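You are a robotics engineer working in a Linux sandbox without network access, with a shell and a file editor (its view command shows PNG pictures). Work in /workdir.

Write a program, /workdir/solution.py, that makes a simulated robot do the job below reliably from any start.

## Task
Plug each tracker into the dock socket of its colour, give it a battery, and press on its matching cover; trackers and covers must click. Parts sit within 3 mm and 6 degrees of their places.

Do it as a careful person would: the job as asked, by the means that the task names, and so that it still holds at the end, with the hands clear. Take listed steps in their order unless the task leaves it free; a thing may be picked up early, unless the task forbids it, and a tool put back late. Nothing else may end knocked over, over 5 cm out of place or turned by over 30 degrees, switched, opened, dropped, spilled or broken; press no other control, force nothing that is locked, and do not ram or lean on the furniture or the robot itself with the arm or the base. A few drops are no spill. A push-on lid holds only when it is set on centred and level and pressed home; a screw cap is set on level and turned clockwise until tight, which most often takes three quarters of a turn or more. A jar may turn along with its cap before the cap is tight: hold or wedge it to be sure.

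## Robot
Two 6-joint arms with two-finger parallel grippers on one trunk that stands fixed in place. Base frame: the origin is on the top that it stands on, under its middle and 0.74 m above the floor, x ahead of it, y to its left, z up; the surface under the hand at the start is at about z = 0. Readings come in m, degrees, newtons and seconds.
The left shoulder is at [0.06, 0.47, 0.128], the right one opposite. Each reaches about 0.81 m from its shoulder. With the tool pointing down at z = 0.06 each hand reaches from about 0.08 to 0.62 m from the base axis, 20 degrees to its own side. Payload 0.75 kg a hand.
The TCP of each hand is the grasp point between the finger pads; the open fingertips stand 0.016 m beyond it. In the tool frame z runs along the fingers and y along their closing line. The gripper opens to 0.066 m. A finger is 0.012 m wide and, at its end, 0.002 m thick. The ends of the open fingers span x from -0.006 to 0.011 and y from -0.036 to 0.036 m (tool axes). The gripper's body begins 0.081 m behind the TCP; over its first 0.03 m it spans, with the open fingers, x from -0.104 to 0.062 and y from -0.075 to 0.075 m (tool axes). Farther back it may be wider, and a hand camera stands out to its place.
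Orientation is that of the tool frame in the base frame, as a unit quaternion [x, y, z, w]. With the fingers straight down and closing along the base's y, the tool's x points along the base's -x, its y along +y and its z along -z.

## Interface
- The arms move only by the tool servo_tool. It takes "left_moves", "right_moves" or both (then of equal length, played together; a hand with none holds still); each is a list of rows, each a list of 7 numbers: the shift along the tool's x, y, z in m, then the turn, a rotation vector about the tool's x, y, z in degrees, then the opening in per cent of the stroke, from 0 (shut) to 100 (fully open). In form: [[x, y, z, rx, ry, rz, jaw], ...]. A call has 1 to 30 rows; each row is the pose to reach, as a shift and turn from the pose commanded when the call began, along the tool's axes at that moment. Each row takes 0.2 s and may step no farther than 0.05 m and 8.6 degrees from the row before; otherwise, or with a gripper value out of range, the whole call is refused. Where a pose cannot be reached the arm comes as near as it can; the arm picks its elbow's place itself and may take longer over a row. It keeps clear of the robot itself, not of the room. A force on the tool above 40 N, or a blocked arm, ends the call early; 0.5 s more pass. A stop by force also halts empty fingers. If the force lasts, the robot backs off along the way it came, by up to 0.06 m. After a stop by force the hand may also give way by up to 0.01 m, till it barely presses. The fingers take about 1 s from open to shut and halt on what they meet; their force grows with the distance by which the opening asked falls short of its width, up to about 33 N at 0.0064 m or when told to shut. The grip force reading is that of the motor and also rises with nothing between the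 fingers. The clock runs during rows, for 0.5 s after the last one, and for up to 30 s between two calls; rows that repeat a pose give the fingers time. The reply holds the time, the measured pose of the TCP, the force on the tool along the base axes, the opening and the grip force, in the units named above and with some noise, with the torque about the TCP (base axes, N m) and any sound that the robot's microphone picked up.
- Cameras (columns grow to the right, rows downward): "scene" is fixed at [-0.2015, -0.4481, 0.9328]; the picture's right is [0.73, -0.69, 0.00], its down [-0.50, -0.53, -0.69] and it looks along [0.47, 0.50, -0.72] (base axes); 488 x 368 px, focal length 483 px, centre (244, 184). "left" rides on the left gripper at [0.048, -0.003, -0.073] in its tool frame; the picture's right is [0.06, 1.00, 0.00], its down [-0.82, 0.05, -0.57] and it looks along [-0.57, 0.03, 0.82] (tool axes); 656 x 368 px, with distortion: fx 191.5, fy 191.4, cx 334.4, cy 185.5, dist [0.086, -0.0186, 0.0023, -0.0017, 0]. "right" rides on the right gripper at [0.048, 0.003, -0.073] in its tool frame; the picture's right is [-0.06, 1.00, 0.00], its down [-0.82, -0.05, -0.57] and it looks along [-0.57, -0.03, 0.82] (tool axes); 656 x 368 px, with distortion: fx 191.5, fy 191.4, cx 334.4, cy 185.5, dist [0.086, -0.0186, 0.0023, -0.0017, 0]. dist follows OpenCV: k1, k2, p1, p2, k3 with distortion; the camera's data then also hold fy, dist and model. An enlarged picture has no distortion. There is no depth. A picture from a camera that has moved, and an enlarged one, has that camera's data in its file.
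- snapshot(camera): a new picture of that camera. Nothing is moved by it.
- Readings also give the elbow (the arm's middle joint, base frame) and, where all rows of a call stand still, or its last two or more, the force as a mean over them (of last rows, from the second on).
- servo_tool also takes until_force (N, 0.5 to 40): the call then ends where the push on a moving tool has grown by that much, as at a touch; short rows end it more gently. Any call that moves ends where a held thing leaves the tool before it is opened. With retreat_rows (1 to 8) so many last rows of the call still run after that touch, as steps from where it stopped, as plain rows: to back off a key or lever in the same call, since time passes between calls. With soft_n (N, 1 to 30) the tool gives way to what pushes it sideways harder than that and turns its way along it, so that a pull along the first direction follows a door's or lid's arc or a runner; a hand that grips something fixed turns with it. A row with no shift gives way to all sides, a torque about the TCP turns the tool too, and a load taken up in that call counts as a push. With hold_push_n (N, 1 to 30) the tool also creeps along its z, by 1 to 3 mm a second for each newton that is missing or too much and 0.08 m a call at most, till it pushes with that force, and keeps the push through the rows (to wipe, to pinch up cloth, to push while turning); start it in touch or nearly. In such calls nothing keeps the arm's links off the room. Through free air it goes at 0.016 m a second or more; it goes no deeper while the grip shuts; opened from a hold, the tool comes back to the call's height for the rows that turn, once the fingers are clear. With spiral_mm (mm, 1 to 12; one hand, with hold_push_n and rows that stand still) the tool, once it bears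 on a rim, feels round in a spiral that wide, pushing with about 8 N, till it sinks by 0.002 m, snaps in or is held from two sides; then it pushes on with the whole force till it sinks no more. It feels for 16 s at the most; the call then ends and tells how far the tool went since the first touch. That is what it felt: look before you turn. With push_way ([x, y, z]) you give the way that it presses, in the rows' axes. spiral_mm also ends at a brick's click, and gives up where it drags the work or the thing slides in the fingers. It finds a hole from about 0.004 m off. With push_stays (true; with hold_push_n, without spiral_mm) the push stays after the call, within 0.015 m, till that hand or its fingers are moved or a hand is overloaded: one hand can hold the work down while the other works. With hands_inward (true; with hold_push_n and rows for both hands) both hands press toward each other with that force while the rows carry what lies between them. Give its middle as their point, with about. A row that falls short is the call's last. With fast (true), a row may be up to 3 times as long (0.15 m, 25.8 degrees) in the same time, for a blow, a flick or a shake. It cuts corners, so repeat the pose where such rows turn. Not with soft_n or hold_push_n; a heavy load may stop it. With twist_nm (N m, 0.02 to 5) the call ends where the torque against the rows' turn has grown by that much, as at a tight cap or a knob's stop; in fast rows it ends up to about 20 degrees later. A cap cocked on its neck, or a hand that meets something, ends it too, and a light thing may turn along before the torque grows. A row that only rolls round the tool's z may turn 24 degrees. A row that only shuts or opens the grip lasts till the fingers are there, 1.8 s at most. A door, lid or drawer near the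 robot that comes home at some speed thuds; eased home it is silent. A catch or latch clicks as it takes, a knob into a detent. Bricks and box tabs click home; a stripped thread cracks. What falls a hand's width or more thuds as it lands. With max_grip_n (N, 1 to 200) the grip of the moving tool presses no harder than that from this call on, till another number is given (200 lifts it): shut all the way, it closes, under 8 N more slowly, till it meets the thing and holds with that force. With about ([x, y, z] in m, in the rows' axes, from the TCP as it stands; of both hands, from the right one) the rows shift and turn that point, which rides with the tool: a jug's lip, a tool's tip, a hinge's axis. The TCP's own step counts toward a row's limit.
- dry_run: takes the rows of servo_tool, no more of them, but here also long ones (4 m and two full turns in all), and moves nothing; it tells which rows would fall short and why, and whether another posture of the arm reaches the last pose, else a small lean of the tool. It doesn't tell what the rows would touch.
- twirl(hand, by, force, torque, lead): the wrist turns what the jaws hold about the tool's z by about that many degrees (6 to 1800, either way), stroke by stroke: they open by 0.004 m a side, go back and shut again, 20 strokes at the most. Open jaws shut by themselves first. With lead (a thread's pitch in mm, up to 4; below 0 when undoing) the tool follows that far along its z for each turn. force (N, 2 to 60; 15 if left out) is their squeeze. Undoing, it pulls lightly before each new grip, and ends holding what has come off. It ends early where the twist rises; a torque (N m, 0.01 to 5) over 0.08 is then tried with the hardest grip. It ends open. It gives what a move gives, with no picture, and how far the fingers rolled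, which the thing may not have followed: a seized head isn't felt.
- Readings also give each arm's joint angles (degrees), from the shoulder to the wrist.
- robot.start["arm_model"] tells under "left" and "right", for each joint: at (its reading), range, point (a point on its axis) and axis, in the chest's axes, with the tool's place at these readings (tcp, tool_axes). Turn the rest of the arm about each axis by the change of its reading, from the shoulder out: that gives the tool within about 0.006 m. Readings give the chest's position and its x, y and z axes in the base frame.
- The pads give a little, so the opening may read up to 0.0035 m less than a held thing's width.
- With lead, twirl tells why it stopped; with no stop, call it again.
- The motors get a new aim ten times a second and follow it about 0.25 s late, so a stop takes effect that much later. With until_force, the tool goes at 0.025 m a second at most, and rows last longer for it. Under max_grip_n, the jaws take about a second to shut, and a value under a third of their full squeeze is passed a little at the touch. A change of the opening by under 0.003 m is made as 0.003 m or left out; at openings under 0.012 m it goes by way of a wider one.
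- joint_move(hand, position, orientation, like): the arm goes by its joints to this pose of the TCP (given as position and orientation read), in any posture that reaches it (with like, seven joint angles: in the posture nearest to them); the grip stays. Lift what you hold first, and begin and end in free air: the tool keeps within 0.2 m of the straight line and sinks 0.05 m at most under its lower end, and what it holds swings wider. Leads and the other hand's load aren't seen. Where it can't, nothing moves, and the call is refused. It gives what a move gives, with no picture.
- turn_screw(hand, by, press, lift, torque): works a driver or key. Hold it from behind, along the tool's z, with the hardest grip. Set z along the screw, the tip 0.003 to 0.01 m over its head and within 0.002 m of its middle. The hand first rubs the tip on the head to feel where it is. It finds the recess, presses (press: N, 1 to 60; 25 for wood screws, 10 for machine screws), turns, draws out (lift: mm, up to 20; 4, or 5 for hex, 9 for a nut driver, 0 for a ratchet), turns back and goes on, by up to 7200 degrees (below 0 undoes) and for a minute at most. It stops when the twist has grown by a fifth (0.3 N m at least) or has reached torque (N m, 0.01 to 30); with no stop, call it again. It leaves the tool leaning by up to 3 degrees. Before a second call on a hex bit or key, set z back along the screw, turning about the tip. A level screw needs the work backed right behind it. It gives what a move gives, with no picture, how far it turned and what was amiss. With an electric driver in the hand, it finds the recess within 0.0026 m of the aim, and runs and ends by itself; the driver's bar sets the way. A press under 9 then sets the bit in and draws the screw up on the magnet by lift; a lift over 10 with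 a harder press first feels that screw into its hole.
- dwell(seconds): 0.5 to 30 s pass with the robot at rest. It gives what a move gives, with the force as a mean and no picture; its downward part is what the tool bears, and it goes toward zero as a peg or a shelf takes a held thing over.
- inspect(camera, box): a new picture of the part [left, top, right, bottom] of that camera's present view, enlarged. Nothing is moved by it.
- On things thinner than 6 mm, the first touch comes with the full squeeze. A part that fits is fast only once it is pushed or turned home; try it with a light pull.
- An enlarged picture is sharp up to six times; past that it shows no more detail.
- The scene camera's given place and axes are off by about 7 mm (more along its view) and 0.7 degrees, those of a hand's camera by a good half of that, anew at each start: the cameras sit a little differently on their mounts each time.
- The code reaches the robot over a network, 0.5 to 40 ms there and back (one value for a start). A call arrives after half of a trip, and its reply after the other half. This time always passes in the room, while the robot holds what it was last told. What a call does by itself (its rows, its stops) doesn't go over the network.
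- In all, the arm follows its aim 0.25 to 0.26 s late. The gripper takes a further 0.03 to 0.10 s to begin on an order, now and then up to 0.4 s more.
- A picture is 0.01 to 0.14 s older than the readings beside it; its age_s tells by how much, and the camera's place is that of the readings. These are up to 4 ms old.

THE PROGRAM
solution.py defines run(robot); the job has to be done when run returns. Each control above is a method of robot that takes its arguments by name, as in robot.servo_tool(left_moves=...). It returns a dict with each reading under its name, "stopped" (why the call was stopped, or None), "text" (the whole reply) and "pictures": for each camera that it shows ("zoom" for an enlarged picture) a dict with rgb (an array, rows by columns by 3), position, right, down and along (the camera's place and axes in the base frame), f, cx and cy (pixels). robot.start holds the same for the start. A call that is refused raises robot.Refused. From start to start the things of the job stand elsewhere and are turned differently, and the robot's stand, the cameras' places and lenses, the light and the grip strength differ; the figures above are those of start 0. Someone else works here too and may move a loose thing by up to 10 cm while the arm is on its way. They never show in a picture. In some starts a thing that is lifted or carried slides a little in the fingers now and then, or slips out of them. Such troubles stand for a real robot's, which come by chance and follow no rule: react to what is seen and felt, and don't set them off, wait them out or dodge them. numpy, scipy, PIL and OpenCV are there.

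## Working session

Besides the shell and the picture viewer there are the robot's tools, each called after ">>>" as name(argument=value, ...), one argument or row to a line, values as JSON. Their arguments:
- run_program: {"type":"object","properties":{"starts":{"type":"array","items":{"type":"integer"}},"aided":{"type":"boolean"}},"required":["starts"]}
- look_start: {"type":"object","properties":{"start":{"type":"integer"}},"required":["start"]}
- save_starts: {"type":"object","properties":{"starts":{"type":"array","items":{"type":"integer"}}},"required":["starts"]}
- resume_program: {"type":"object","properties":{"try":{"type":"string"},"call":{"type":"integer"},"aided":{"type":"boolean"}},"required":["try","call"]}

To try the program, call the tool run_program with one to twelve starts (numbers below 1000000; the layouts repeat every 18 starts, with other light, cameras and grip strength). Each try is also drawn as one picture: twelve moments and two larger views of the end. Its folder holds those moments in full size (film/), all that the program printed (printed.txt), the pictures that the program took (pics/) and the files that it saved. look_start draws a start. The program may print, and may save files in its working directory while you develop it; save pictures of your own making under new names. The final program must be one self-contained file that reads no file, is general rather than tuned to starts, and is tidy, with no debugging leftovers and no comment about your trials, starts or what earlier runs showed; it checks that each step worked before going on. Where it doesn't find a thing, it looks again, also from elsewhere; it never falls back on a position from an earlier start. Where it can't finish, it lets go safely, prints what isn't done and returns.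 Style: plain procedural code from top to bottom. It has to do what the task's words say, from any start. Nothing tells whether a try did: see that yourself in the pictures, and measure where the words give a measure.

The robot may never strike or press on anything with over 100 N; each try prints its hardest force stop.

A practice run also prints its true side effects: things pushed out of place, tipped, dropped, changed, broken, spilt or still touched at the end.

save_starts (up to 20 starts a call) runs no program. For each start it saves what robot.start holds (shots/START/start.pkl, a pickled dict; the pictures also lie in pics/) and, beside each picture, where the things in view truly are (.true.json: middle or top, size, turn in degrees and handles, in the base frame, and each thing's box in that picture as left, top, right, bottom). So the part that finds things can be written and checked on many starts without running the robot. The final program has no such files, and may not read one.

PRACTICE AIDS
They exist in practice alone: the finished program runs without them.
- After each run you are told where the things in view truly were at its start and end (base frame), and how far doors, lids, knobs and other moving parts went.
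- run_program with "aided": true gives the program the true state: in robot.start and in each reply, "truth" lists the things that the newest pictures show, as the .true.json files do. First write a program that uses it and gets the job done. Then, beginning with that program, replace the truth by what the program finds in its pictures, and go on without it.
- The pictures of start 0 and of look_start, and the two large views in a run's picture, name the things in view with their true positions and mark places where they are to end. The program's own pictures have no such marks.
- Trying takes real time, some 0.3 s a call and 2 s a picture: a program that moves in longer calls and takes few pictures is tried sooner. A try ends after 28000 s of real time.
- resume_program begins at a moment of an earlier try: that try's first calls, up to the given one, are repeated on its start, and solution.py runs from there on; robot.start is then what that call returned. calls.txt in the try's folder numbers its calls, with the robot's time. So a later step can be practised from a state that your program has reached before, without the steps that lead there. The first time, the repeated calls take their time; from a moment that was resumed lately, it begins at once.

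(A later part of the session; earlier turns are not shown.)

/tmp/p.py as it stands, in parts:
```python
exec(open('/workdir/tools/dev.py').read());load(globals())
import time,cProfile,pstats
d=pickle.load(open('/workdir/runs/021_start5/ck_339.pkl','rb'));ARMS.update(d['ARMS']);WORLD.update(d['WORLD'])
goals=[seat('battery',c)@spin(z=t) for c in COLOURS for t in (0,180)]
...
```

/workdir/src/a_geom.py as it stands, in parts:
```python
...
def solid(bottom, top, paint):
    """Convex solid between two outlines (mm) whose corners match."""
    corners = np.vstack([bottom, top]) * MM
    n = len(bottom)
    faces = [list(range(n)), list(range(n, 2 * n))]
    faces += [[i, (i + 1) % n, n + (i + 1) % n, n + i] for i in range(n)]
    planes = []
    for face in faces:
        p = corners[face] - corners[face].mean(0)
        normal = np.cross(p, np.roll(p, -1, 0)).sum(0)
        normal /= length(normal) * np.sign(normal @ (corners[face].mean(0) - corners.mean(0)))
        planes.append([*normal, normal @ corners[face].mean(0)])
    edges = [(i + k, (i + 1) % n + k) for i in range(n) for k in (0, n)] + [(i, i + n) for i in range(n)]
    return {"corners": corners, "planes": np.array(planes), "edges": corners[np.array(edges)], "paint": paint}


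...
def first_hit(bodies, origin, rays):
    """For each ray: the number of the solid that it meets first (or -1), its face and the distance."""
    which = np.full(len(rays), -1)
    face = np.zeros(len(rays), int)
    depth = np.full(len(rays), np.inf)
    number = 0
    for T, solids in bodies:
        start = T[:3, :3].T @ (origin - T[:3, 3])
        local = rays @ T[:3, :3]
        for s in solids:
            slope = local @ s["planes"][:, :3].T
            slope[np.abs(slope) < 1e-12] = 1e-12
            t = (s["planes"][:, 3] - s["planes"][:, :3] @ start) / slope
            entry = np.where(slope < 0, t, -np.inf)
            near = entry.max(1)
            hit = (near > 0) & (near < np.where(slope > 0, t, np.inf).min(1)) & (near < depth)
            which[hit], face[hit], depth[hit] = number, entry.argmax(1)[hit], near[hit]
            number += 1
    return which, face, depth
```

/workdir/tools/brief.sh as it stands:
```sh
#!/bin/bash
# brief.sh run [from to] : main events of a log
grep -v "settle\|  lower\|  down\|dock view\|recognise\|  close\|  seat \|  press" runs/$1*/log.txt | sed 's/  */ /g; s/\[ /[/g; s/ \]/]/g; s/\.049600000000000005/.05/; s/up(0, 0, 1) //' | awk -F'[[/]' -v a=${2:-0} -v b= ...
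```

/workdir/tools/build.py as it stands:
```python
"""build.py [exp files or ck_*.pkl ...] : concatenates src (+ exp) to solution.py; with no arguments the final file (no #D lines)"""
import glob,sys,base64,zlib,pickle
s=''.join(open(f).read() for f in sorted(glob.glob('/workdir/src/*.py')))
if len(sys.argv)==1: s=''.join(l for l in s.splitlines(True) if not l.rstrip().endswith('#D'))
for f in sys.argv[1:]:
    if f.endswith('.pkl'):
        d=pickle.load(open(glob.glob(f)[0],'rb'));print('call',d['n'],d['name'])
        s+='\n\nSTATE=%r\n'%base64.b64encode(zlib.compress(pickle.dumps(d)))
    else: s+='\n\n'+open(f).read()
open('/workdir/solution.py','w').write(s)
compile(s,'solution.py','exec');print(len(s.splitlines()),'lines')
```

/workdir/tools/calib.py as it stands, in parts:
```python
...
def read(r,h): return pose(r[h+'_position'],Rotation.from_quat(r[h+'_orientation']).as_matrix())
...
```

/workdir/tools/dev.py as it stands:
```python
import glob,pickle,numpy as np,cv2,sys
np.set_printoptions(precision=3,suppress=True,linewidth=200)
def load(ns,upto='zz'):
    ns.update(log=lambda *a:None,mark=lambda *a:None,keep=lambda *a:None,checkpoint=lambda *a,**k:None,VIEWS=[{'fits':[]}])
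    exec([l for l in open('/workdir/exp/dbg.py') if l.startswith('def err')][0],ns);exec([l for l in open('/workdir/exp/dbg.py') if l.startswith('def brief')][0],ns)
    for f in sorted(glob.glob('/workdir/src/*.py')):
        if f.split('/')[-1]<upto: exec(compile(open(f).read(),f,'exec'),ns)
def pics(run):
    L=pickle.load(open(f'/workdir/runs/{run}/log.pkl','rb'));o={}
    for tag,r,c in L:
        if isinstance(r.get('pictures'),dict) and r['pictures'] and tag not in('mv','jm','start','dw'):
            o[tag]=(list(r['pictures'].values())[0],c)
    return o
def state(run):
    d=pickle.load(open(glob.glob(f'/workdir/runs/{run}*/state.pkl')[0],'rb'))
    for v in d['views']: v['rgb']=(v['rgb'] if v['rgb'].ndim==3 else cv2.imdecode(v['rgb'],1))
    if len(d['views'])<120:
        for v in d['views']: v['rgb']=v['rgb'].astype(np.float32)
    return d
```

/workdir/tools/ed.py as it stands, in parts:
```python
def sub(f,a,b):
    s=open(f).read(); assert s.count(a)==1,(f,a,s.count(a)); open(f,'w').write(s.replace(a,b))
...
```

```bash
cd /workdir && python3 /tmp/p.py 2>&1 | grep -v "^$" | cut -c1-150 | tail -32; cat tools/ed.py; cat > /tmp/e.py <<'EOF'
exec(open('/workdir/tools/ed.py').read())
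sub(A,'''    return {"corners": corners, "planes": np.array(planes), "edges": corners[np.array(edges)], "paint": paint}
''','''    return {"corners": corners, "planes": np.array(planes), "edges": corners[np.array(edges)], "paint": paint,
            "middle": corners.mean(0), "radius": np.linalg.norm(corners - corners.mean(0), axis=1).max()}
''')
s=open(A).read()
i=s.index('    number = 0\n    for T, solids in bodies:')
s=s[:i]+'''    rays, squares = np.ascontiguousarray(rays.T), np.einsum("ij,ij->i", rays, rays)
    for number, (T, s) in enumerate((T, s) for T, solids in bodies for s in solids):
        way = T[:3, :3] @ s["middle"] + T[:3, 3] - origin
        close = np.flatnonzero((way @ rays) ** 2 > (way @ way - s["radius"] ** 2) * squares)
        if len(close):
            normals = s["planes"][:, :3] @ T[:3, :3].T
            slope = normals @ rays.take(close, 1) + 1e-13
            t = (s["planes"][:, 3] - normals @ (origin - T[:3, 3]))[:, None] / slope
            entry = np.where(slope < 0, t, -np.inf)
            near = entry.max(0)
            hit = (near > 0) & (near < np.where(slope > 0, t, np.inf).min(0)) & (near < depth[close])
            which[close[hit]], face[close[hit]], depth[close[hit]] = number, entry[:, hit].argmax(0), near[hit]
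    return which, face, depth
'''
open(A,'w').write(s)
EOF
python3 /tmp/e.py
cat > /tmp/fixpk.py <<'EOF'
import re
s=open('/workdir/tools/dev.py').read()
if 'def upgrade' not in s:
    s+='''
def upgrade(x):
    if isinstance(x,dict):
        if 'planes' in x and 'radius' not in x:
            c=x['corners'];x['middle']=c.mean(0);x['radius']=np.linalg.norm(c-c.mean(0),axis=1).max()
        else:
            for v in x.values(): upgrade(v)
    elif isinstance(x,(list,tuple)):
        for v in x: upgrade(v)
    return x
'''
    s=s.replace("    d=pickle.load(open(glob.glob(f'/workdir/runs/{run}*/state.pkl')[0],'rb'))","    d=upgrade(pickle.load(open(glob.glob(f'/workdir/runs/{run}*/state.pkl')[0],'rb')))")
    open('/workdir/tools/dev.py','w').write(s)
s=open('/tmp/p.py').read().replace("d=pickle.load(open('/workdir/runs/021_start5/ck_339.pkl','rb'))","d=upgrade(pickle.load(open('/workdir/runs/021_start5/ck_339.pkl','rb')))")
open('/tmp/p.py','w').write(s)
EOF
python3 /tmp/fixpk.py; python3 /tmp/p.py 2>&1 | grep -v "^$" | cut -c1-150 | tail -18
```

```text
cover 3.2148621924798213e-06 0 left 0.049600000000000005 2 0.17
   held 0.0 0
cover 9.154646966204181e-05 0 right 0.049600000000000005 2 0.18
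   held 0.0 0
         647302 function calls in 1.430 seconds
   Ordered by: internal time
   List reduced from 165 to 5 due to restriction <5>
   ncalls  tottime  percall  cumtime  percall filename:lineno(function)
        6    0.328    0.055    1.429    0.238 /workdir/src/h_plan.py:196(plan)
       68    0.197    0.003    0.301    0.004 /workdir/src/d_kin.py:45(joints)
    12967    0.188    0.000    0.188    0.000 {method 'reduce' of 'numpy.ufunc' objects}
      552    0.083    0.000    0.089    0.000 /workdir/src/d_kin.py:23(axis_turns)
confirm (373, 656, 3)
notice (373, 656, 3)
pick (373, 656, 3)
measure_grip (373, 656, 3)
         256190 function calls (256187 primitive calls) in 2.713 seconds
   Ordered by: cumulative time
   List reduced from 242 to 10 due to restriction <10>
   ncalls  tottime  percall  cumtime  percall filename:lineno(function)
        1    0.000    0.000    2.713    2.713 /workdir/src/g_find.py:153(recognise)
        8    0.002    0.000    2.444    0.306 /workdir/src/g_find.py:120(weigh)
        8    0.023    0.003    2.384    0.298 /workdir/src/c_vision.py:139(fit)
      339    0.629    0.002    2.268    0.007 /workdir/src/a_geom.py:97(first_hit)
       64    0.028    0.000    2.103    0.033 /workdir/src/c_vision.py:66(visible_edges)
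    28491    1.496    0.000    1.496    0.000 {method 'reduce' of 'numpy.ufunc' objects}
    12600    0.006    0.000    0.751    0.000 {method 'max' of 'numpy.ndarray' objects}
    12379    0.006    0.000    0.739    0.000 {method 'min' of 'numpy.ndarray' objects}
strangers 0.2089252471923828
def sub(f,a,b):
    s=open(f).read(); assert s.count(a)==1,(f,a,s.count(a)); open(f,'w').write(s.replace(a,b))
def cut(f,a,b,new):
    s=open(f).read(); i=s.index(a); j=s.index(b,i) if b else len(s); open(f,'w').write(s[:i]+new+s[j:])
A,B,C,D,E,F,G,H,I,J,K=['/workdir/src/'+n+'.py' for n in 'a_geom b_model c_vision d_kin e_arm f_dock g_find h_plan i_survey j_handle k_main'.split()]
notice (373, 656, 3)
pick (373, 656, 3)
measure_grip (373, 656, 3)
         338939 function calls (338936 primitive calls) in 0.692 seconds
   Ordered by: cumulative time
   List reduced from 255 to 10 due to restriction <10>
   ncalls  tottime  percall  cumtime  percall filename:lineno(function)
        1    0.000    0.000    0.692    0.692 /workdir/src/g_find.py:153(recognise)
        8    0.002    0.000    0.582    0.073 /workdir/src/g_find.py:120(weigh)
        8    0.021    0.003    0.573    0.072 /workdir/src/c_vision.py:139(fit)
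       64    0.024    0.000    0.315    0.005 /workdir/src/c_vision.py:66(visible_edges)
      339    0.192    0.001    0.284    0.001 /workdir/src/a_geom.py:98(first_hit)
       64    0.037    0.001    0.156    0.002 /workdir/src/c_vision.py:118(find_edges)
      494    0.002    0.000    0.086    0.000 /workdir/src/c_vision.py:103(side_likeness)
      357    0.042    0.000    0.080    0.000 /workdir/src/c_vision.py:12(likeness)
        1    0.002    0.002    0.074    0.074 /workdir/src/g_find.py:133(rest_poses)
strangers 0.15022611618041992
```

```bash
cd /workdir && python3 tools/build.py exp/dbg.py
```

```text
1639 lines
```

>>> run_program(
  starts=[8,9,10,11,12,13],
)

```text
start 8: the program ran to its end; ended at 412 s after 253 calls; force stops 0; side effects: none; picture: runs/022_start8/film.png
truly, at the start (base frame, m): backup battery middle [0.412, -0.217, 0.016], turned -118.0 degrees; backup battery middle [0.139, -0.199, 0.016], turned -102.0 degrees; backup battery middle [0.297, -0.375, 0.016], turned 13.0 degrees; blue tracker middle [0.222, 0.479, 0.014], turned -142.0 degrees; blue tracker cover middle [0.381, 0.16, 0.013], turned -78.0 degrees; orange tracker middle [0.206, -0.008, 0.014], turned 89.0 degrees; orange tracker cover middle [0.437, 0.503, 0.013], turned -145.0 degrees; green tracker middle [0.438, 0.009, 0.014], turned -125.0 degrees; green tracker cover middle [0.206, 0.393, 0.013], turned 126.0 degrees; tracker holder middle [0.285, 0.285, 0.011], turned -90.0 degrees; battery holder middle [0.285, -0.25, 0.01], turned -90.0 degrees; leaflet middle [0.577, 0.134, 0.133], turned -90.0 degrees
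truly, at the end (base frame, m): backup battery middle [0.412, -0.217, 0.016], turned -118.0 degrees; backup battery middle [0.139, -0.199, 0.016], turned -102.0 degrees; backup battery middle [0.297, -0.375, 0.016], turned 13.0 degrees; blue tracker middle [0.357, 0.42, 0.014], turned 179.0 degrees; blue tracker cover middle [0.381, 0.16, 0.013], turned -78.0 degrees; orange tracker middle [0.206, -0.008, 0.014], turned 89.0 degrees; orange tracker cover middle [0.437, 0.503, 0.013], turned -145.0 degrees; green tracker middle [0.438, 0.009, 0.014], turned -125.0 degrees; green tracker cover middle [0.206, 0.393, 0.013], turned 126.0 degrees; battery holder middle [0.285, -0.25, 0.01], turned -90.0 degrees; monitor arm middle [0.913, 0.376, 0.243], turned to -0.0 degrees (shut -25.0, open 20.0); leaflet middle [0.577, 0.134, 0.133], turned -90.0 degrees
truly, parts that move: monitor arm turns from -25 (shut) to 20 (open) degrees: -0 at the start, -0 to -0 on the way, -0 at the end
Not done: blue tracker, orange tracker, green tracker, blue battery, orange battery, green battery, blue cover, orange cover, green cover

start 9: the program ran to its end; ended at 1013 s after 659 calls; force stops 3, the hardest at 44 N; side effects: none; picture: runs/022_start9/film.png
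truly, at the start (base frame, m): backup battery middle [0.106, -0.076, 0.016], turned 133.0 degrees; backup battery middle [0.349, -0.383, 0.016], turned 71.0 degrees; backup battery middle [0.247, -0.231, 0.016], turned 145.0 degrees; blue tracker middle [0.379, 0.221, 0.014], turned -168.0 degrees; blue tracker cover middle [0.321, 0.075, 0.013], turned 166.0 degrees; orange tracker middle [0.229, 0.17, 0.014], turned -178.0 degrees; orange tracker cover middle [0.207, 0.415, 0.013], turned -66.0 degrees; green tracker middle [0.354, 0.144, 0.014], turned -14.0 degrees; green tracker cover middle [0.048, 0.257, 0.013], turned -34.0 degrees; leaflet middle [0.526, -0.065, 0.133], turned -90.0 degrees; tracker holder middle [0.232, 0.238, 0.011], turned -93.0 degrees; battery holder middle [0.235, -0.3, 0.01], turned -90.0 degrees
truly, at the end (base frame, m): blue tracker middle [0.235, 0.085, 0.043], turned -90.0 degrees; blue tracker cover middle [0.235, 0.085, 0.071], turned -90.0 degrees; orange tracker middle [0.235, 0.0, 0.043], turned -90.0 degrees; orange tracker cover middle [0.235, 0.0, 0.071], turned 90.0 degrees; green tracker middle [0.235, -0.085, 0.043], turned -90.0 degrees; green tracker cover middle [0.235, -0.085, 0.071], turned 90.0 degrees; battery holder middle [0.235, -0.3, 0.01], turned -90.0 degrees; tracker holder middle [0.232, 0.238, 0.011], turned -93.0 degrees
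truly, parts that move: monitor arm turns from -25 (shut) to 20 (open) degrees: -0 at the start, -0 to -0 on the way, -0 at the end
All three trackers are plugged in, with battery and cover.

start 10: the program ran to its end; ended at 916 s after 573 calls; force stops 0; side effects: none; picture: runs/022_start10/film.png
truly, at the start (base frame, m): backup battery middle [0.302, -0.412, 0.016], turned 130.0 degrees; backup battery middle [0.258, -0.226, 0.016], turned -135.0 degrees; backup battery middle [0.394, -0.15, 0.016], turned 44.0 degrees; blue tracker middle [0.204, 0.399, 0.014], turned 17.0 degrees; blue tracker cover middle [0.296, 0.378, 0.013], turned -1.0 degrees; orange tracker middle [0.477, 0.249, 0.014], turned -101.0 degrees; orange tracker cover middle [0.165, 0.099, 0.013], turned 29.0 degrees; green tracker middle [0.188, -0.001, 0.014], turned 146.0 degrees; green tracker cover middle [0.226, 0.105, 0.013], turned 92.0 degrees; battery holder middle [0.335, -0.3, 0.01], turned -90.0 degrees; tracker holder middle [0.348, 0.237, 0.011], turned -104.0 degrees; leaflet middle [0.614, -0.041, 0.133], turned -90.0 degrees
truly, at the end (base frame, m): backup battery middle [0.335, -0.085, 0.062], turned -90.0 degrees; backup battery middle [0.335, 0.085, 0.062], turned -90.0 degrees; blue tracker middle [0.335, 0.085, 0.043], turned -90.0 degrees; blue tracker cover middle [0.335, 0.085, 0.071], turned -90.0 degrees; orange tracker middle [0.335, 0.0, 0.043], turned -90.0 degrees; orange tracker cover middle [0.335, 0.0, 0.071], turned -91.0 degrees; green tracker middle [0.335, -0.085, 0.043], turned -90.0 degrees; green tracker cover middle [0.335, -0.085, 0.071], turned -90.0 degrees; battery holder middle [0.335, -0.3, 0.01],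 turned -90.0 degrees; tracker holder middle [0.348, 0.237, 0.011], turned -104.0 degrees
All three trackers are plugged in, with battery and cover.

start 11: the program ran to its end; ended at 1020 s after 624 calls; force stops 0; side effects: none; picture: runs/022_start11/film.png
truly, at the start (base frame, m): backup battery middle [0.32, -0.261, 0.016], turned -167.0 degrees; backup battery middle [0.361, -0.033, 0.016], turned 121.0 degrees; backup battery middle [0.436, -0.23, 0.016], turned -93.0 degrees; blue tracker middle [0.438, 0.119, 0.014], turned -7.0 degrees; blue tracker cover middle [0.436, 0.282, 0.013], turned 65.0 degrees; orange tracker middle [0.132, 0.203, 0.014], turned -53.0 degrees; orange tracker cover middle [0.333, 0.369, 0.013], turned 177.0 degrees; green tracker middle [0.146, -0.046, 0.014], turned 71.0 degrees; green tracker cover middle [0.14, 0.031, 0.013], turned 168.0 degrees; tracker holder middle [0.285, 0.185, 0.011], turned -90.0 degrees; leaflet middle [0.579, -0.038, 0.133], turned -89.0 degrees; battery holder middle [0.285, -0.35, 0.01], turned -90.0 degrees
truly, at the end (base frame, m): backup battery middle [0.285, -0.135, 0.062], turned -89.0 degrees; backup battery middle [0.285, 0.035, 0.062], turned -90.0 degrees; backup battery middle [0.285, -0.05, 0.062], turned 90.0 degrees; blue tracker middle [0.285, 0.035, 0.043], turned -90.0 degrees; blue tracker cover middle [0.285, 0.035, 0.071], turned -90.0 degrees; orange tracker middle [0.285, -0.05, 0.043], turned -90.0 degrees; orange tracker cover middle [0.285, -0.05, 0.071], turned 90.0 degrees; green tracker middle [0.285, -0.135, 0.043], turned -90.0 degrees; green tracker cover middle [0.285, -0.135, 0.071], turned 90.0 degrees; battery holder middle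 [0.285, -0.35, 0.01], turned -90.0 degrees; tracker holder middle [0.285, 0.185, 0.011], turned -90.0 degrees
truly, parts that move: ticket machine cover turns from 0 (shut) to 105 (open) degrees: -0 at the start, -0 to -0 on the way, -0 at the end
All three trackers are plugged in, with battery and cover.

start 12: the program ran to its end; ended at 1224 s after 741 calls; force stops 3, the hardest at 52 N; side effects: none; picture: runs/022_start12/film.png
truly, at the start (base frame, m): backup battery middle [0.185, -0.23, 0.016], turned 38.0 degrees; backup battery middle [0.23, -0.156, 0.016], turned -48.0 degrees; backup battery middle [0.355, -0.233, 0.016], turned -147.0 degrees; blue tracker middle [0.177, 0.284, 0.014], turned -32.0 degrees; blue tracker cover middle [0.472, 0.357, 0.013], turned 69.0 degrees; orange tracker middle [0.427, 0.064, 0.014], turned 67.0 degrees; orange tracker cover middle [0.044, 0.241, 0.013], turned 163.0 degrees; green tracker middle [0.173, 0.024, 0.014], turned -99.0 degrees; green tracker cover middle [0.257, 0.336, 0.013], turned -103.0 degrees; tracker holder middle [0.335, 0.235, 0.011], turned -90.0 degrees; leaflet middle [0.581, -0.008, 0.133], turned -89.0 degrees; battery holder middle [0.335, -0.3, 0.01], turned -90.0 degrees
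truly, at the end (base frame, m): backup battery middle [0.335, 0.0, 0.062], turned -90.0 degrees; blue tracker middle [0.335, 0.085, 0.043], turned -90.0 degrees; blue tracker cover middle [0.335, 0.085, 0.071], turned -90.0 degrees; orange tracker middle [0.335, 0.0, 0.043], turned -90.0 degrees; orange tracker cover middle [0.142, -0.097, 0.013], turned -119.0 degrees; green tracker middle [0.335, -0.085, 0.043], turned -90.0 degrees; green tracker cover middle [0.335, -0.085, 0.071], turned 90.0 degrees; battery holder middle [0.335, -0.3, 0.01], turned -90.0 degrees; tracker holder middle [0.335, 0.235, 0.011], turned -90.0 degrees
Not done: orange cover

start 13: the program ran to its end; ended at 990 s after 604 calls; force stops 0; side effects: none; picture: runs/022_start13/film.png
truly, at the start (base frame, m): backup battery middle [0.419, -0.357, 0.016], turned -46.0 degrees; backup battery middle [0.339, -0.127, 0.016], turned 16.0 degrees; backup battery middle [0.463, -0.241, 0.016], turned 114.0 degrees; blue tracker middle [0.136, 0.326, 0.014], turned -164.0 degrees; blue tracker cover middle [0.507, 0.333, 0.013], turned -112.0 degrees; orange tracker middle [0.356, 0.21, 0.014], turned 53.0 degrees; orange tracker cover middle [0.385, 0.041, 0.013], turned -127.0 degrees; green tracker middle [0.183, 0.185, 0.014], turned 46.0 degrees; green tracker cover middle [0.167, 0.013, 0.013], turned 93.0 degrees; battery holder middle [0.285, -0.25, 0.01], turned -90.0 degrees; tracker holder middle [0.285, 0.285, 0.011], turned -90.0 degrees; leaflet middle [0.574, 0.05, 0.133], turned -90.0 degrees
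truly, at the end (base frame, m): backup battery middle [0.285, 0.05, 0.062], turned -90.0 degrees; backup battery middle [0.285, 0.135, 0.062], turned 90.0 degrees; blue tracker middle [0.285, 0.135, 0.043], turned -90.0 degrees; blue tracker cover middle [0.285, 0.135, 0.071], turned 90.0 degrees; orange tracker middle [0.285, 0.05, 0.043], turned -90.0 degrees; orange tracker cover middle [0.285, 0.05, 0.071], turned 90.0 degrees; green tracker middle [0.285, -0.035, 0.043], turned -90.0 degrees; green tracker cover middle [0.285, -0.035, 0.071], turned -91.0 degrees; tracker holder middle [0.285, 0.285, 0.011], turned -90.0 degrees; battery holder middle [0.285, -0.25, 0.01], turned -90.0 degrees
truly, parts that move: monitor arm turns from -25 (shut) to 20 (open) degrees: -0 at the start, -0 to -0 on the way, -0 at the end
All three trackers are plugged in, with battery and cover.
```

```bash
cd /workdir; tail -qn1 runs/022*/log.txt; tools/brief.sh 022_start8 | head -90
```

```text
[573/165] real 996 cpu 117
[624/143] real 1079 cpu 96
[741/215] real 1346 cpu 195
[604/163] real 1083 cpu 126
[253/91] real 447 cpu 107
[659/158] real 1095 cpu 96
[0/-1] variant 0
[4/1] mount left [2.8 -1.6 -5.4 -0.1 0.1 0.1] 0.97 [0.93 1. 1.01] True
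[8/3] mount right [5.1 -4. -3.6 0.1 0.1 0.2] 0.99 [0.99 1. 1.02] True
[51/21] prop [0.58 0.13] -90.0 1.35 0.99 94
[51/21] prop [0.29 0.28] -90.0 1.73 1.0 190
[51/21] prop [0.29 -0.25] -90.0 1.5 0.97 98
[70/36] PICK tracker blue left [0.23 0.47] (0, 1, 0) w 0.05 lean 10.0 cost 7.3 3
[81/39] BAD GRASP 0.066 0.05
[83/39] PICK tracker blue left [0.23 0.47] (0, 1, 0) w 0.05 lean 9.0 cost 7.3 3
[96/42] BAD GRASP 0.066 0.05
[98/42] PICK tracker blue left [0.23 0.47] (0, 1, 0) w 0.042050000000000004 lean 10.0 cost 8.8 3
[117/45] BAD GRASP 0.0581 0.042050000000000004
[120/45] PICK tracker blue left [0.23 0.47] (0, 1, 0) w 0.05 lean 40.0 cost 8.9 3
[138/49] grip tra bl [233. 429. 120.] up(0, 1, 0) a0.90 r0.98 v0.91 m1943 ok [0.7 0. -0.6 -0.7 0.2 -0.3] 0.0492
[138/49] deliver None [0.36 0.41 0.01] 7.8
[140/50] grip tra bl [371. 273. 137.] up(0, 1, 0) a0.96 r0.99 v0.91 m1937 ok [0. -0. 0.1 -0.1 -0.1 -0.2] 0.0492
[144/52] grip tra bl [370. 278. 95.] up(0, 1, 0) a0.97 r0.98 v0.91 m1938 ok [-0. -0. 0. 0. -0.1 -0.] 0.0492
[153/52] PICK tracker blue left [0.36 0.41] (0, 1, 0) w 0.05 lean 45.0 cost 4.5 2
[193/70] PICK tracker blue left [0.36 0.41] (0, 1, 0) w 0.05 lean 45.0 cost 4.5 2
[237/84] PICK tracker blue left [0.36 0.41] (0, 1, 0) w 0.05 lean 45.0 cost 4.5 2
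[248/89] PICK tracker blue left [0.36 0.41] (0, 1, 0) w 0.05 lean 45.0 cost 4.5 2
[253/91] NO ROUTE left [-25. 19. 71. 64. 91. -170.] [57. 13. 65. -2. 103. -31.]
[253/91] NO ROUTE left [-25. 19. 71. 64. 91. -170.] [36. -12. 95. -2. 98. -53.]
[253/91] NO ROUTE left [-25. 19. 71. 64. 91. -170.] [-1. -20. 103. -1. 98. -90.]
[253/91] NO ROUTE left [-25. 19. 71. 64. 91. -170.] [0. -26. 118. 0. 88. 0.]
[253/91] NO ROUTE left [-25. 19. 71. 64. 91. -170.] [0. -26. 118. 0. 88. 0.]
[253/91] NO ROUTE left [-25. 19. 71. 64. 91. -170.] [0. -26. 118. 0. 88. 0.]
[253/91] NO ROUTE left [-25. 19. 71. 64. 91. -170.] [72. -13. 97. -2. 98. 74.]
[253/91] NO ROUTE left [-25. 19. 71. 64. 91. -170.] [41. 13. 65. -2. 103. -138.]
[253/91] NO ROUTE left [-25. 19. 71. 64. 91. -170.] [20. -3. 86. -2. 98. 21.]
[253/91] NO ROUTE left [-25. 19. 71. 64. 91. -170.] [40. -16. 99. -2. 98. 131.]
[253/91] NO ROUTE left [-25. 19. 71. 64. 91. -170.] [0. -26. 118. 0. 88. 0.]
[253/91] NO ROUTE left [-25. 19. 71. 64. 91. -170.] [0. -26. 118. 0. 88. 0.]
[253/91] NO ROUTE left [-25. 19. 71. 64. 91. -170.] [0. -26. 118. 0. 88. 0.]
[253/91] NO ROUTE left [-25. 19. 71. 64. 91. -170.] [0. -26. 118. 0. 88. 0.]
[253/91] PICK tracker orange left [0.2 -0.01] (0, 1, 0) w 0.05 lean 0.0 cost 7.0 3
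[253/91] NO ROUTE left [-25. 19. 71. 64. 91. -170.] [73. 33. 72. -2. 77. -107.]
[253/91] PICK tracker orange right [0.2 -0.01] (0, 1, 0) w 0.05 lean 0.0 cost 7.0 3
[253/91] NO ROUTE left [-25. 19. 71. 64. 91. -170.] [0. -26. 118. 0. 88. 0.]
[253/91] PICK tracker orange left [0.2 -0.01] (0, 1, 0) w 0.05 lean 10.0 cost 7.1 3
[253/91] NO ROUTE left [-25. 19. 71. 64. 91. -170.] [77. 31. 75. -12. 73. 80.]
[253/91] PICK tracker orange right [0.2 -0.01] (0, 1, 0) w 0.05 lean 10.0 cost 7.1 3
[253/91] NO ROUTE left [-25. 19. 71. 64. 91. -170.] [0. -26. 118. 0. 88. 0.]
[253/91] PICK tracker orange left [0.2 -0.01] (0, 1, 0) w 0.05 lean 0.0 cost 10.0 3
[253/91] NO ROUTE left [-25. 19. 71. 64. 91. -170.] [73. 33. 72. -2. 77. -107.]
[253/91] PICK tracker orange left [0.2 -0.01] (0, 1, 0) w 0.05 lean 40.0 cost 10.0 3
[253/91] NO ROUTE left [-25. 19. 71. 64. 91. -170.] [89. 31. 84. -45. 70. 106.]
[253/91] PICK tracker orange right [0.2 -0.01] (0, 1, 0) w 0.05 lean 0.0 cost 10.0 3
[253/91] NO ROUTE left [-25. 19. 71. 64. 91. -170.] [0. -26. 118. 0. 88. 0.]
[253/91] PICK tracker orange right [0.2 -0.01] (0, 1, 0) w 0.05 lean 40.0 cost 10.0 3
[253/91] NO ROUTE left [-25. 19. 71. 64. 91. -170.] [0. -26. 118. 0. 88. 0.]
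[253/91] PICK tracker orange left [0.2 -0.01] (0, 1, 0) w 0.05 lean 10.0 cost 10.1 3
[253/91] NO ROUTE left [-25. 19. 71. 64. 91. -170.] [77. 31. 75. -12. 73. 80.]
[253/91] PICK tracker orange right [0.2 -0.01] (0, 1, 0) w 0.05 lean 10.0 cost 10.1 3
[253/91] NO ROUTE left [-25. 19. 71. 64. 91. -170.] [0. -26. 118. 0. 88. 0.]
[253/91] PICK tracker orange left [0.2 -0.01] (0, 1, 0) w 0.05 lean 20.0 cost 11.0 3
[253/91] NO ROUTE left [-25. 19. 71. 64. 91. -170.] [65. 40. 60. 16. 91. 63.]
[253/91] PICK tracker orange right [0.2 -0.01] (0, 1, 0) w 0.05 lean 20.0 cost 11.0 3
[253/91] NO ROUTE left [-25. 19. 71. 64. 91. -170.] [0. -26. 118. 0. 88. 0.]
[253/91] PICK tracker orange left [0.2 -0.01] (0, 1, 0) w 0.05 lean 30.0 cost 11.3 3
[253/91] NO ROUTE left [-25. 19. 71. 64. 91. -170.] [63. 44. 57. 24. 96. -119.]
[253/91] PICK tracker orange right [0.2 -0.01] (0, 1, 0) w 0.05 lean 30.0 cost 11.4 3
[253/91] NO ROUTE left [-25. 19. 71. 64. 91. -170.] [0. -26. 118. 0. 88. 0.]
[253/91] PICK tracker orange left [0.2 -0.01] (0, 1, 0) w 0.05 lean 0.0 cost 13.0 3
[253/91] NO ROUTE left [-25. 19. 71. 64. 91. -170.] [73. 33. 72. -2. 77. -107.]
[253/91] PICK tracker orange left [0.2 -0.01] (0, 1, 0) w 0.05 lean 40.0 cost 13.0 3
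[253/91] NO ROUTE left [-25. 19. 71. 64. 91. -170.] [89. 31. 84. -45. 70. 106.]
[253/91] PICK tracker green left [0.45 0.] (0, 1, 0) w 0.05 lean 10.0 cost 7.1 3
[253/91] NO ROUTE left [-25. 19. 71. 64. 91. -170.] [52. 46. 48. -5. 77. -161.]
[253/91] PICK tracker green left [0.45 0.] (0, 1, 0) w 0.05 lean 10.0 cost 7.1 3
[253/91] NO ROUTE left [-25. 19. 71. 64. 91. -170.] [52. 48. 44. -5. 79. 19.]
[253/91] PICK tracker green right [0.45 0.] (0, 1, 0) w 0.042050000000000004 lean 20.0 cost 9.0 3
[253/91] NO ROUTE left [-25. 19. 71. 64. 91. -170.] [0. -26. 118. 0. 88. 0.]
[253/91] PICK tracker green left [0.45 0.] (0, 1, 0) w 0.05 lean 40.0 cost 9.5 3
[253/91] NO ROUTE left [-25. 19. 71. 64. 91. -170.] [56. 29. 87. -30. 29. 44.]
[253/91] PICK tracker green left [0.45 0.] (0, 1, 0) w 0.05 lean 10.0 cost 10.1 3
[253/91] NO ROUTE left [-25. 19. 71. 64. 91. -170.] [52. 46. 48. -5. 77. -161.]
[253/91] PICK tracker green left [0.45 0.] (0, 1, 0) w 0.05 lean 10.0 cost 10.1 3
[253/91] NO ROUTE left [-25. 19. 71. 64. 91. -170.] [52. 48. 44. -5. 79. 19.]
[253/91] PICK tracker green right [0.45 0.] (0, 1, 0) w 0.042050000000000004 lean 20.0 cost 12.0 3
[253/91] NO ROUTE left [-25. 19. 71. 64. 91. -170.] [0. -26. 118. 0. 88. 0.]
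[253/91] PICK tracker green left [0.45 0.] (0, 1, 0) w 0.05 lean 40.0 cost 12.5 3
[253/91] NO ROUTE left [-25. 19. 71. 64. 91. -170.] [56. 29. 87. -30. 29. 44.]
[253/91] PICK tracker green left [0.45 0.] (0, 1, 0) w 0.05 lean 10.0 cost 13.1 3
[253/91] NO ROUTE left [-25. 19. 71. 64. 91. -170.] [52. 46. 48. -5. 77. -161.]
[253/91] PICK tracker green left [0.45 0.] (0, 1, 0) w 0.05 lean 10.0 cost 13.1 3
[253/91] NO ROUTE left [-25. 19. 71. 64. 91. -170.] [52. 48. 44. -5. 79. 19.]
[253/91] PICK tracker green right [0.45 0.] (0, 1, 0) w 0.042050000000000004 lean 20.0 cost 15.0 3
[253/91] NO ROUTE left [-25. 19. 71. 64. 91. -170.] [0. -26. 118. 0. 88. 0.]
[253/91] PICK tracker green left [0.45 0.] (0, 1, 0) w 0.05 lean 40.0 cost 15.5 3
```

```bash
cd /workdir && sed 's/  */ /g; s/\[ /[/g; s/ \]/]/g' runs/022_start8/log.txt | awk -F'[[/]' '$2>=70 && $2<=83 || $2>=144 && $2<253' | cut -c1-190 | head -100
```

```text
[70/36] recognise cov gr [209. 393. -0.] up(0, 0, 1) a0.97 r0.99 v1.00 m1944 ok [1944, 1944, 1753, 1651, 1603, 1753, 891] 
[70/36] PICK tracker blue left [0.23 0.47] (0, 1, 0) w 0.049600000000000005 lean 10.0 cost 7.3 3
[72/37] recognise tra bl [230. 471. 15.] up(0, 1, 0) a0.93 r0.97 v1.00 m2687 ok [2687, 2685, 1423, 1469, 1459, 1478, 1354, 2686] [-0.3 0.3 0.9 -0.9 -0.3 0.1]
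[74/38] settle [-0.5 3.5 -6.6] [-0. 0. 0.]
[75/38] settle [-1.4 -0.8 0.4] [0. 0. 0.]
[76/39] close tra bl [230. 471. 14.] up(0, 1, 0) a0.91 r0.99 v1.00 m2615 ok [-0. 0.2 -0.5 -0.5 -0.2 -0.1]
[76/39] down [-1.4 -0.7 -10.2] [2. -0.7 7.7]
[77/39] down [0.2 -0.6 -13.4] [1.7 1.3 7.1]
[78/39] down [0.5 -0.6 -17.2] [2. 1.4 6.9]
[79/39] down [0.7 -0.6 -16.9] [0.9 1.2 7.]
[80/39] down [0.6 -0.6 -16.6] [-0.1 1. 5.4]
[81/39] BAD GRASP 0.066 0.049600000000000005
[83/39] PICK tracker blue left [0.23 0.47] (0, 1, 0) w 0.049600000000000005 lean 9.0 cost 7.3 3
[144/52] grip tra bl [370. 278. 95.] up(0, 1, 0) a0.97 r0.98 v0.91 m1938 ok [-0. -0. 0. 0. -0.1 -0.] 0.0492
[144/52] settle [-11.4 130.4 -72.8] [11.5 -0.7 10.6]
[145/52] settle [-22.5 14.9 6.7] [0. 0. -0.]
[146/52] settle [-1. -3.4 6.5] [0.9 0.5 -0.6]
[147/52] settle [-0.2 -1.8 1.8] [0. 0. -0.]
[148/52] lower 0.0 13.2 [1.9 -0.9 5.9]
[149/52] lower 0.4 10.8 [2.4 -1.2 8.4]
[150/52] lower 3.2 10.8 [-5.3 1.2 14.8]
[151/52] lower 5.8 10.6 [-7.6 1.9 22.7]
[153/52] PICK tracker blue left [0.36 0.41] (0, 1, 0) w 0.049600000000000005 lean 45.0 cost 4.5 2
[156/53] recognise tra bl [340. 446. 12.] up(0, 0, 1) a0.00 r0.00 v0.00 m0 POOR [0, 0, 0, 0, 0, 0, 0, 0] [-20.7 34.2 -1.9 -0. -127.3 -127.3]
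[161/56] recognise tra or [293. 61. 50.] up(0, 0, 1) a0.78 r0.92 v1.00 m-35 POOR [-35, -88, -184, -250, -259, -272, -288] 
[162/57] recognise tra or [198. -7. 12.] up(0, 1, 0) a0.72 r0.97 v1.00 m2579 ok [2576, 2124, 1756, 1541, 1506, 1538, 1495, 2579] [-1.2 1.1 -0.8 -0.1 0.1 -0.1]
[163/58] recognise bat ye [140. -199. -1.] up(0, 0, 1) a0.49 r0.87 v1.00 m271 ok [271, 271, 129, 34, 93, 92, -42, 270] [-0.9 3.6 0.2 -0.2 0.7 0.3]
[183/65] recognise tra bl [361. 412. 13.] up(0, 1, 0) a0.90 r0.98 v0.44 m1040 ok [1040, 725, 733, 679, 678, 712, 711] 
[184/66] recognise tra or [200. -9. 13.] up(0, 1, 0) a0.89 r0.96 v1.00 m2485 ok [2483, 1894, 1749, 1540, 1498, 1575, 1568, 2485] [2. -1.7 0.7 0.2 -0.4 0.1]
[185/67] recognise tra or [304. 81. 65.] up(0, 0, -1) a0.20 r0.79 v1.00 m-91 POOR [-109, -105, -139, -157, -91, -153, -151] 
[193/70] recognise tra bl [361. 414. 13.] up(0, 1, 0) a0.92 r0.98 v0.99 m2075 ok [2075, 2074, 1518, 1519, 1214, 1235, 1223] 
[193/70] PICK tracker blue left [0.36 0.41] (0, 1, 0) w 0.049600000000000005 lean 45.0 cost 4.5 2
[197/71] recognise tra bl [334. 445. 12.] up(0, 0, 1) a0.00 r0.00 v1.00 m0 POOR [0, 0, 0, 0, 0, 0, 0, 0] [-27.3 30.6 -0.9 -1.1 -126.6 -127.2]
[200/73] recognise tra or [199. -7. 13.] up(0, 1, 0) a0.67 r0.96 v1.00 m2460 ok [2460, 2056, 1627, 1392, 1486, 1468, 1445, 2456] [-1.2 2.1 -0.2 0.2 0.3 -0.3]
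[237/84] recognise tra bl [360. 412. 14.] up(0, 1, 0) a0.98 r0.97 v1.00 m2444 ok [2444, 1957, 1766, 1538, 1467, 1555, 1446] 
[237/84] PICK tracker blue left [0.36 0.41] (0, 1, 0) w 0.049600000000000005 lean 45.0 cost 4.5 2
[241/85] recognise tra bl [381. 401. 12.] up(0, 0, 1) a0.04 r0.46 v0.82 m801 POOR [801, 518, 664, 545, 577, 585, 566, 357] [20.7 -11.5 -1.8 63.9 -76. -75.4]
[244/87] recognise tra or [332. 107. 47.] up(0, 0, 1) a0.24 r0.67 v1.00 m7 POOR [-41, -78, 7, -183, -75, -58, -99] 
[248/89] recognise tra bl [360. 411. 14.] up(0, 1, 0) a0.94 r0.97 v1.00 m1126 ok [1126, 958, 879, 803, 820, 797, 862] 
[248/89] PICK tracker blue left [0.36 0.41] (0, 1, 0) w 0.049600000000000005 lean 45.0 cost 4.5 2
[250/90] recognise tra bl [425. 444. 12.] up(0, 0, 1) a0.00 r0.00 v1.00 m0 POOR [0, 0, 0, 0, 0, 0, 0, 0] [65.5 33. -1.7 -0.2 -126.7 -127.1]
```

View /workdir/runs/022_start8/film.png

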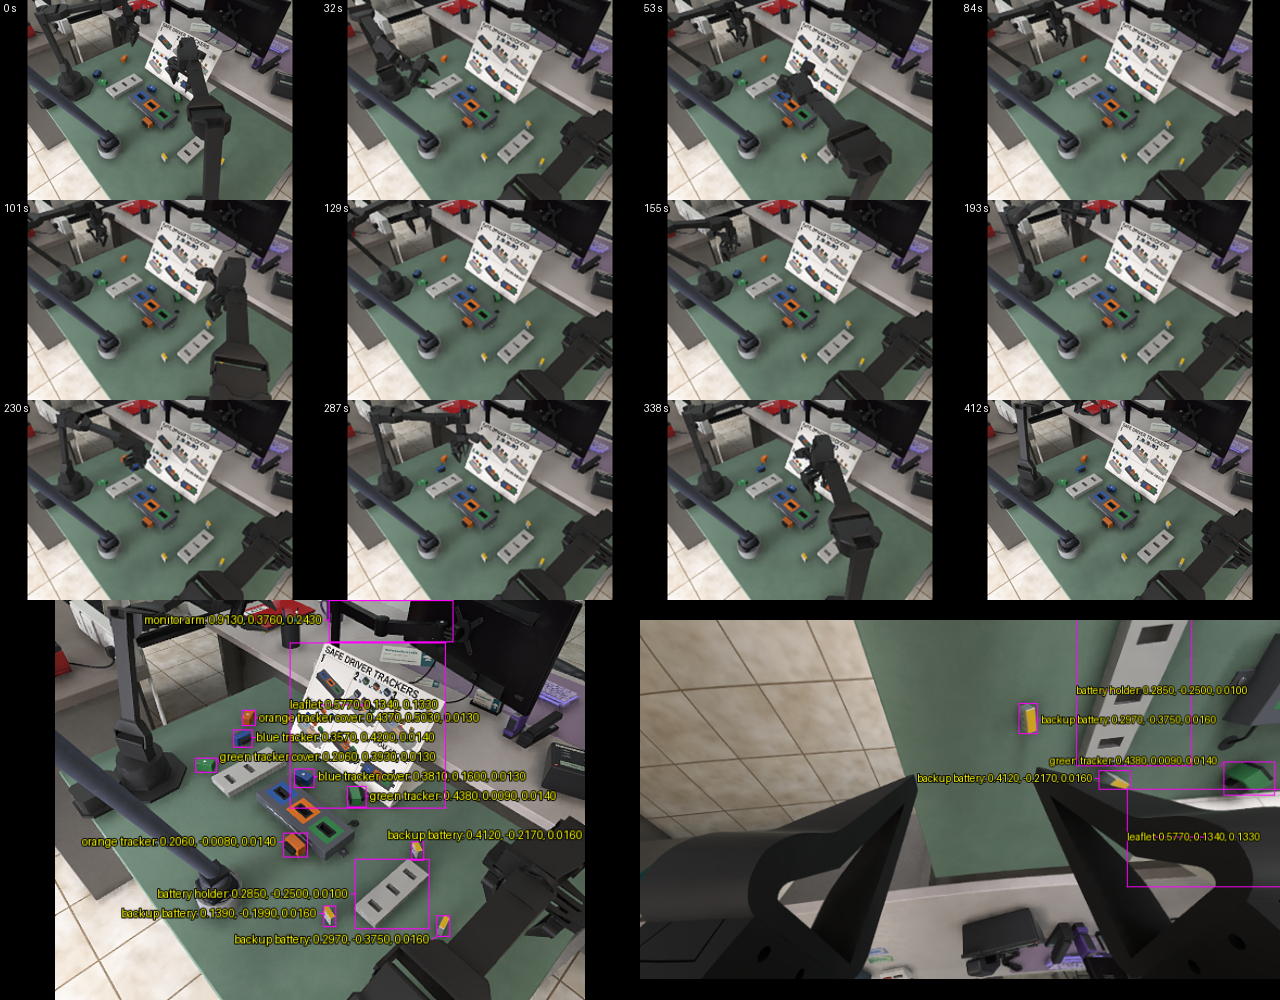

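```bash
cd /workdir && ls runs/022_start8 | head -30; sed -n 72,84p runs/022_start8/calls.txt | cut -c1-400
```

```text
calls.txt
ck_120.pkl
ck_153.pkl
ck_158.pkl
ck_200.pkl
ck_244.pkl
ck_253.pkl
ck_70.pkl
ck_83.pkl
ck_98.pkl
film
film.png
log.txt
pics
printed.txt
solution.py
state.pkl
72 133.8 s inspect
73 134.7 s inspect
74 136.2 s servo_tool
75 138.1 s servo_tool
76 138.1 s inspect
77 139.5 s servo_tool
78 140.4 s servo_tool
79 141.1 s servo_tool
80 141.8 s servo_tool
81 142.5 s servo_tool
82 143.4 s servo_tool
83 145.4 s servo_tool
84 150.7 s servo_tool
```

```bash
cd /workdir
cat > solution.py <<'EOF'
import numpy as np
def show(r,tag):
    print(tag,r['left_position'],r['left_orientation'],r['left_joint angles'],r['left_force'],r['stopped'])
    print('   ',[l[:400] for l in r['text'].splitlines() if not l.startswith(('left','right','chest','t:'))])
def run(robot):
    print(list(robot.start))
    show(robot.dwell(seconds=0.5),'start')
    print(robot.dry_run(left_moves=[[0,0,0.01*k,0,0,0,100] for k in range(0,4)])['text'])
    print(list(robot.dry_run(left_moves=[[0,0,0.01,0,0,0,100]])))
    for k in range(3):
        show(robot.servo_tool(left_moves=[[0,0,0.008,0,0,0,100],[0,0,0.016,0,0,0,100],[0,0,0.016,0,0,0,100]]),'down')
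    for k in range(3):
        show(robot.servo_tool(left_moves=[[0,0,-0.008,0,0,0,100],[0,0,-0.016,0,0,0,100],[0,0,-0.016,0,0,0,100]]),'up')
EOF
```

```text
(no output)
```

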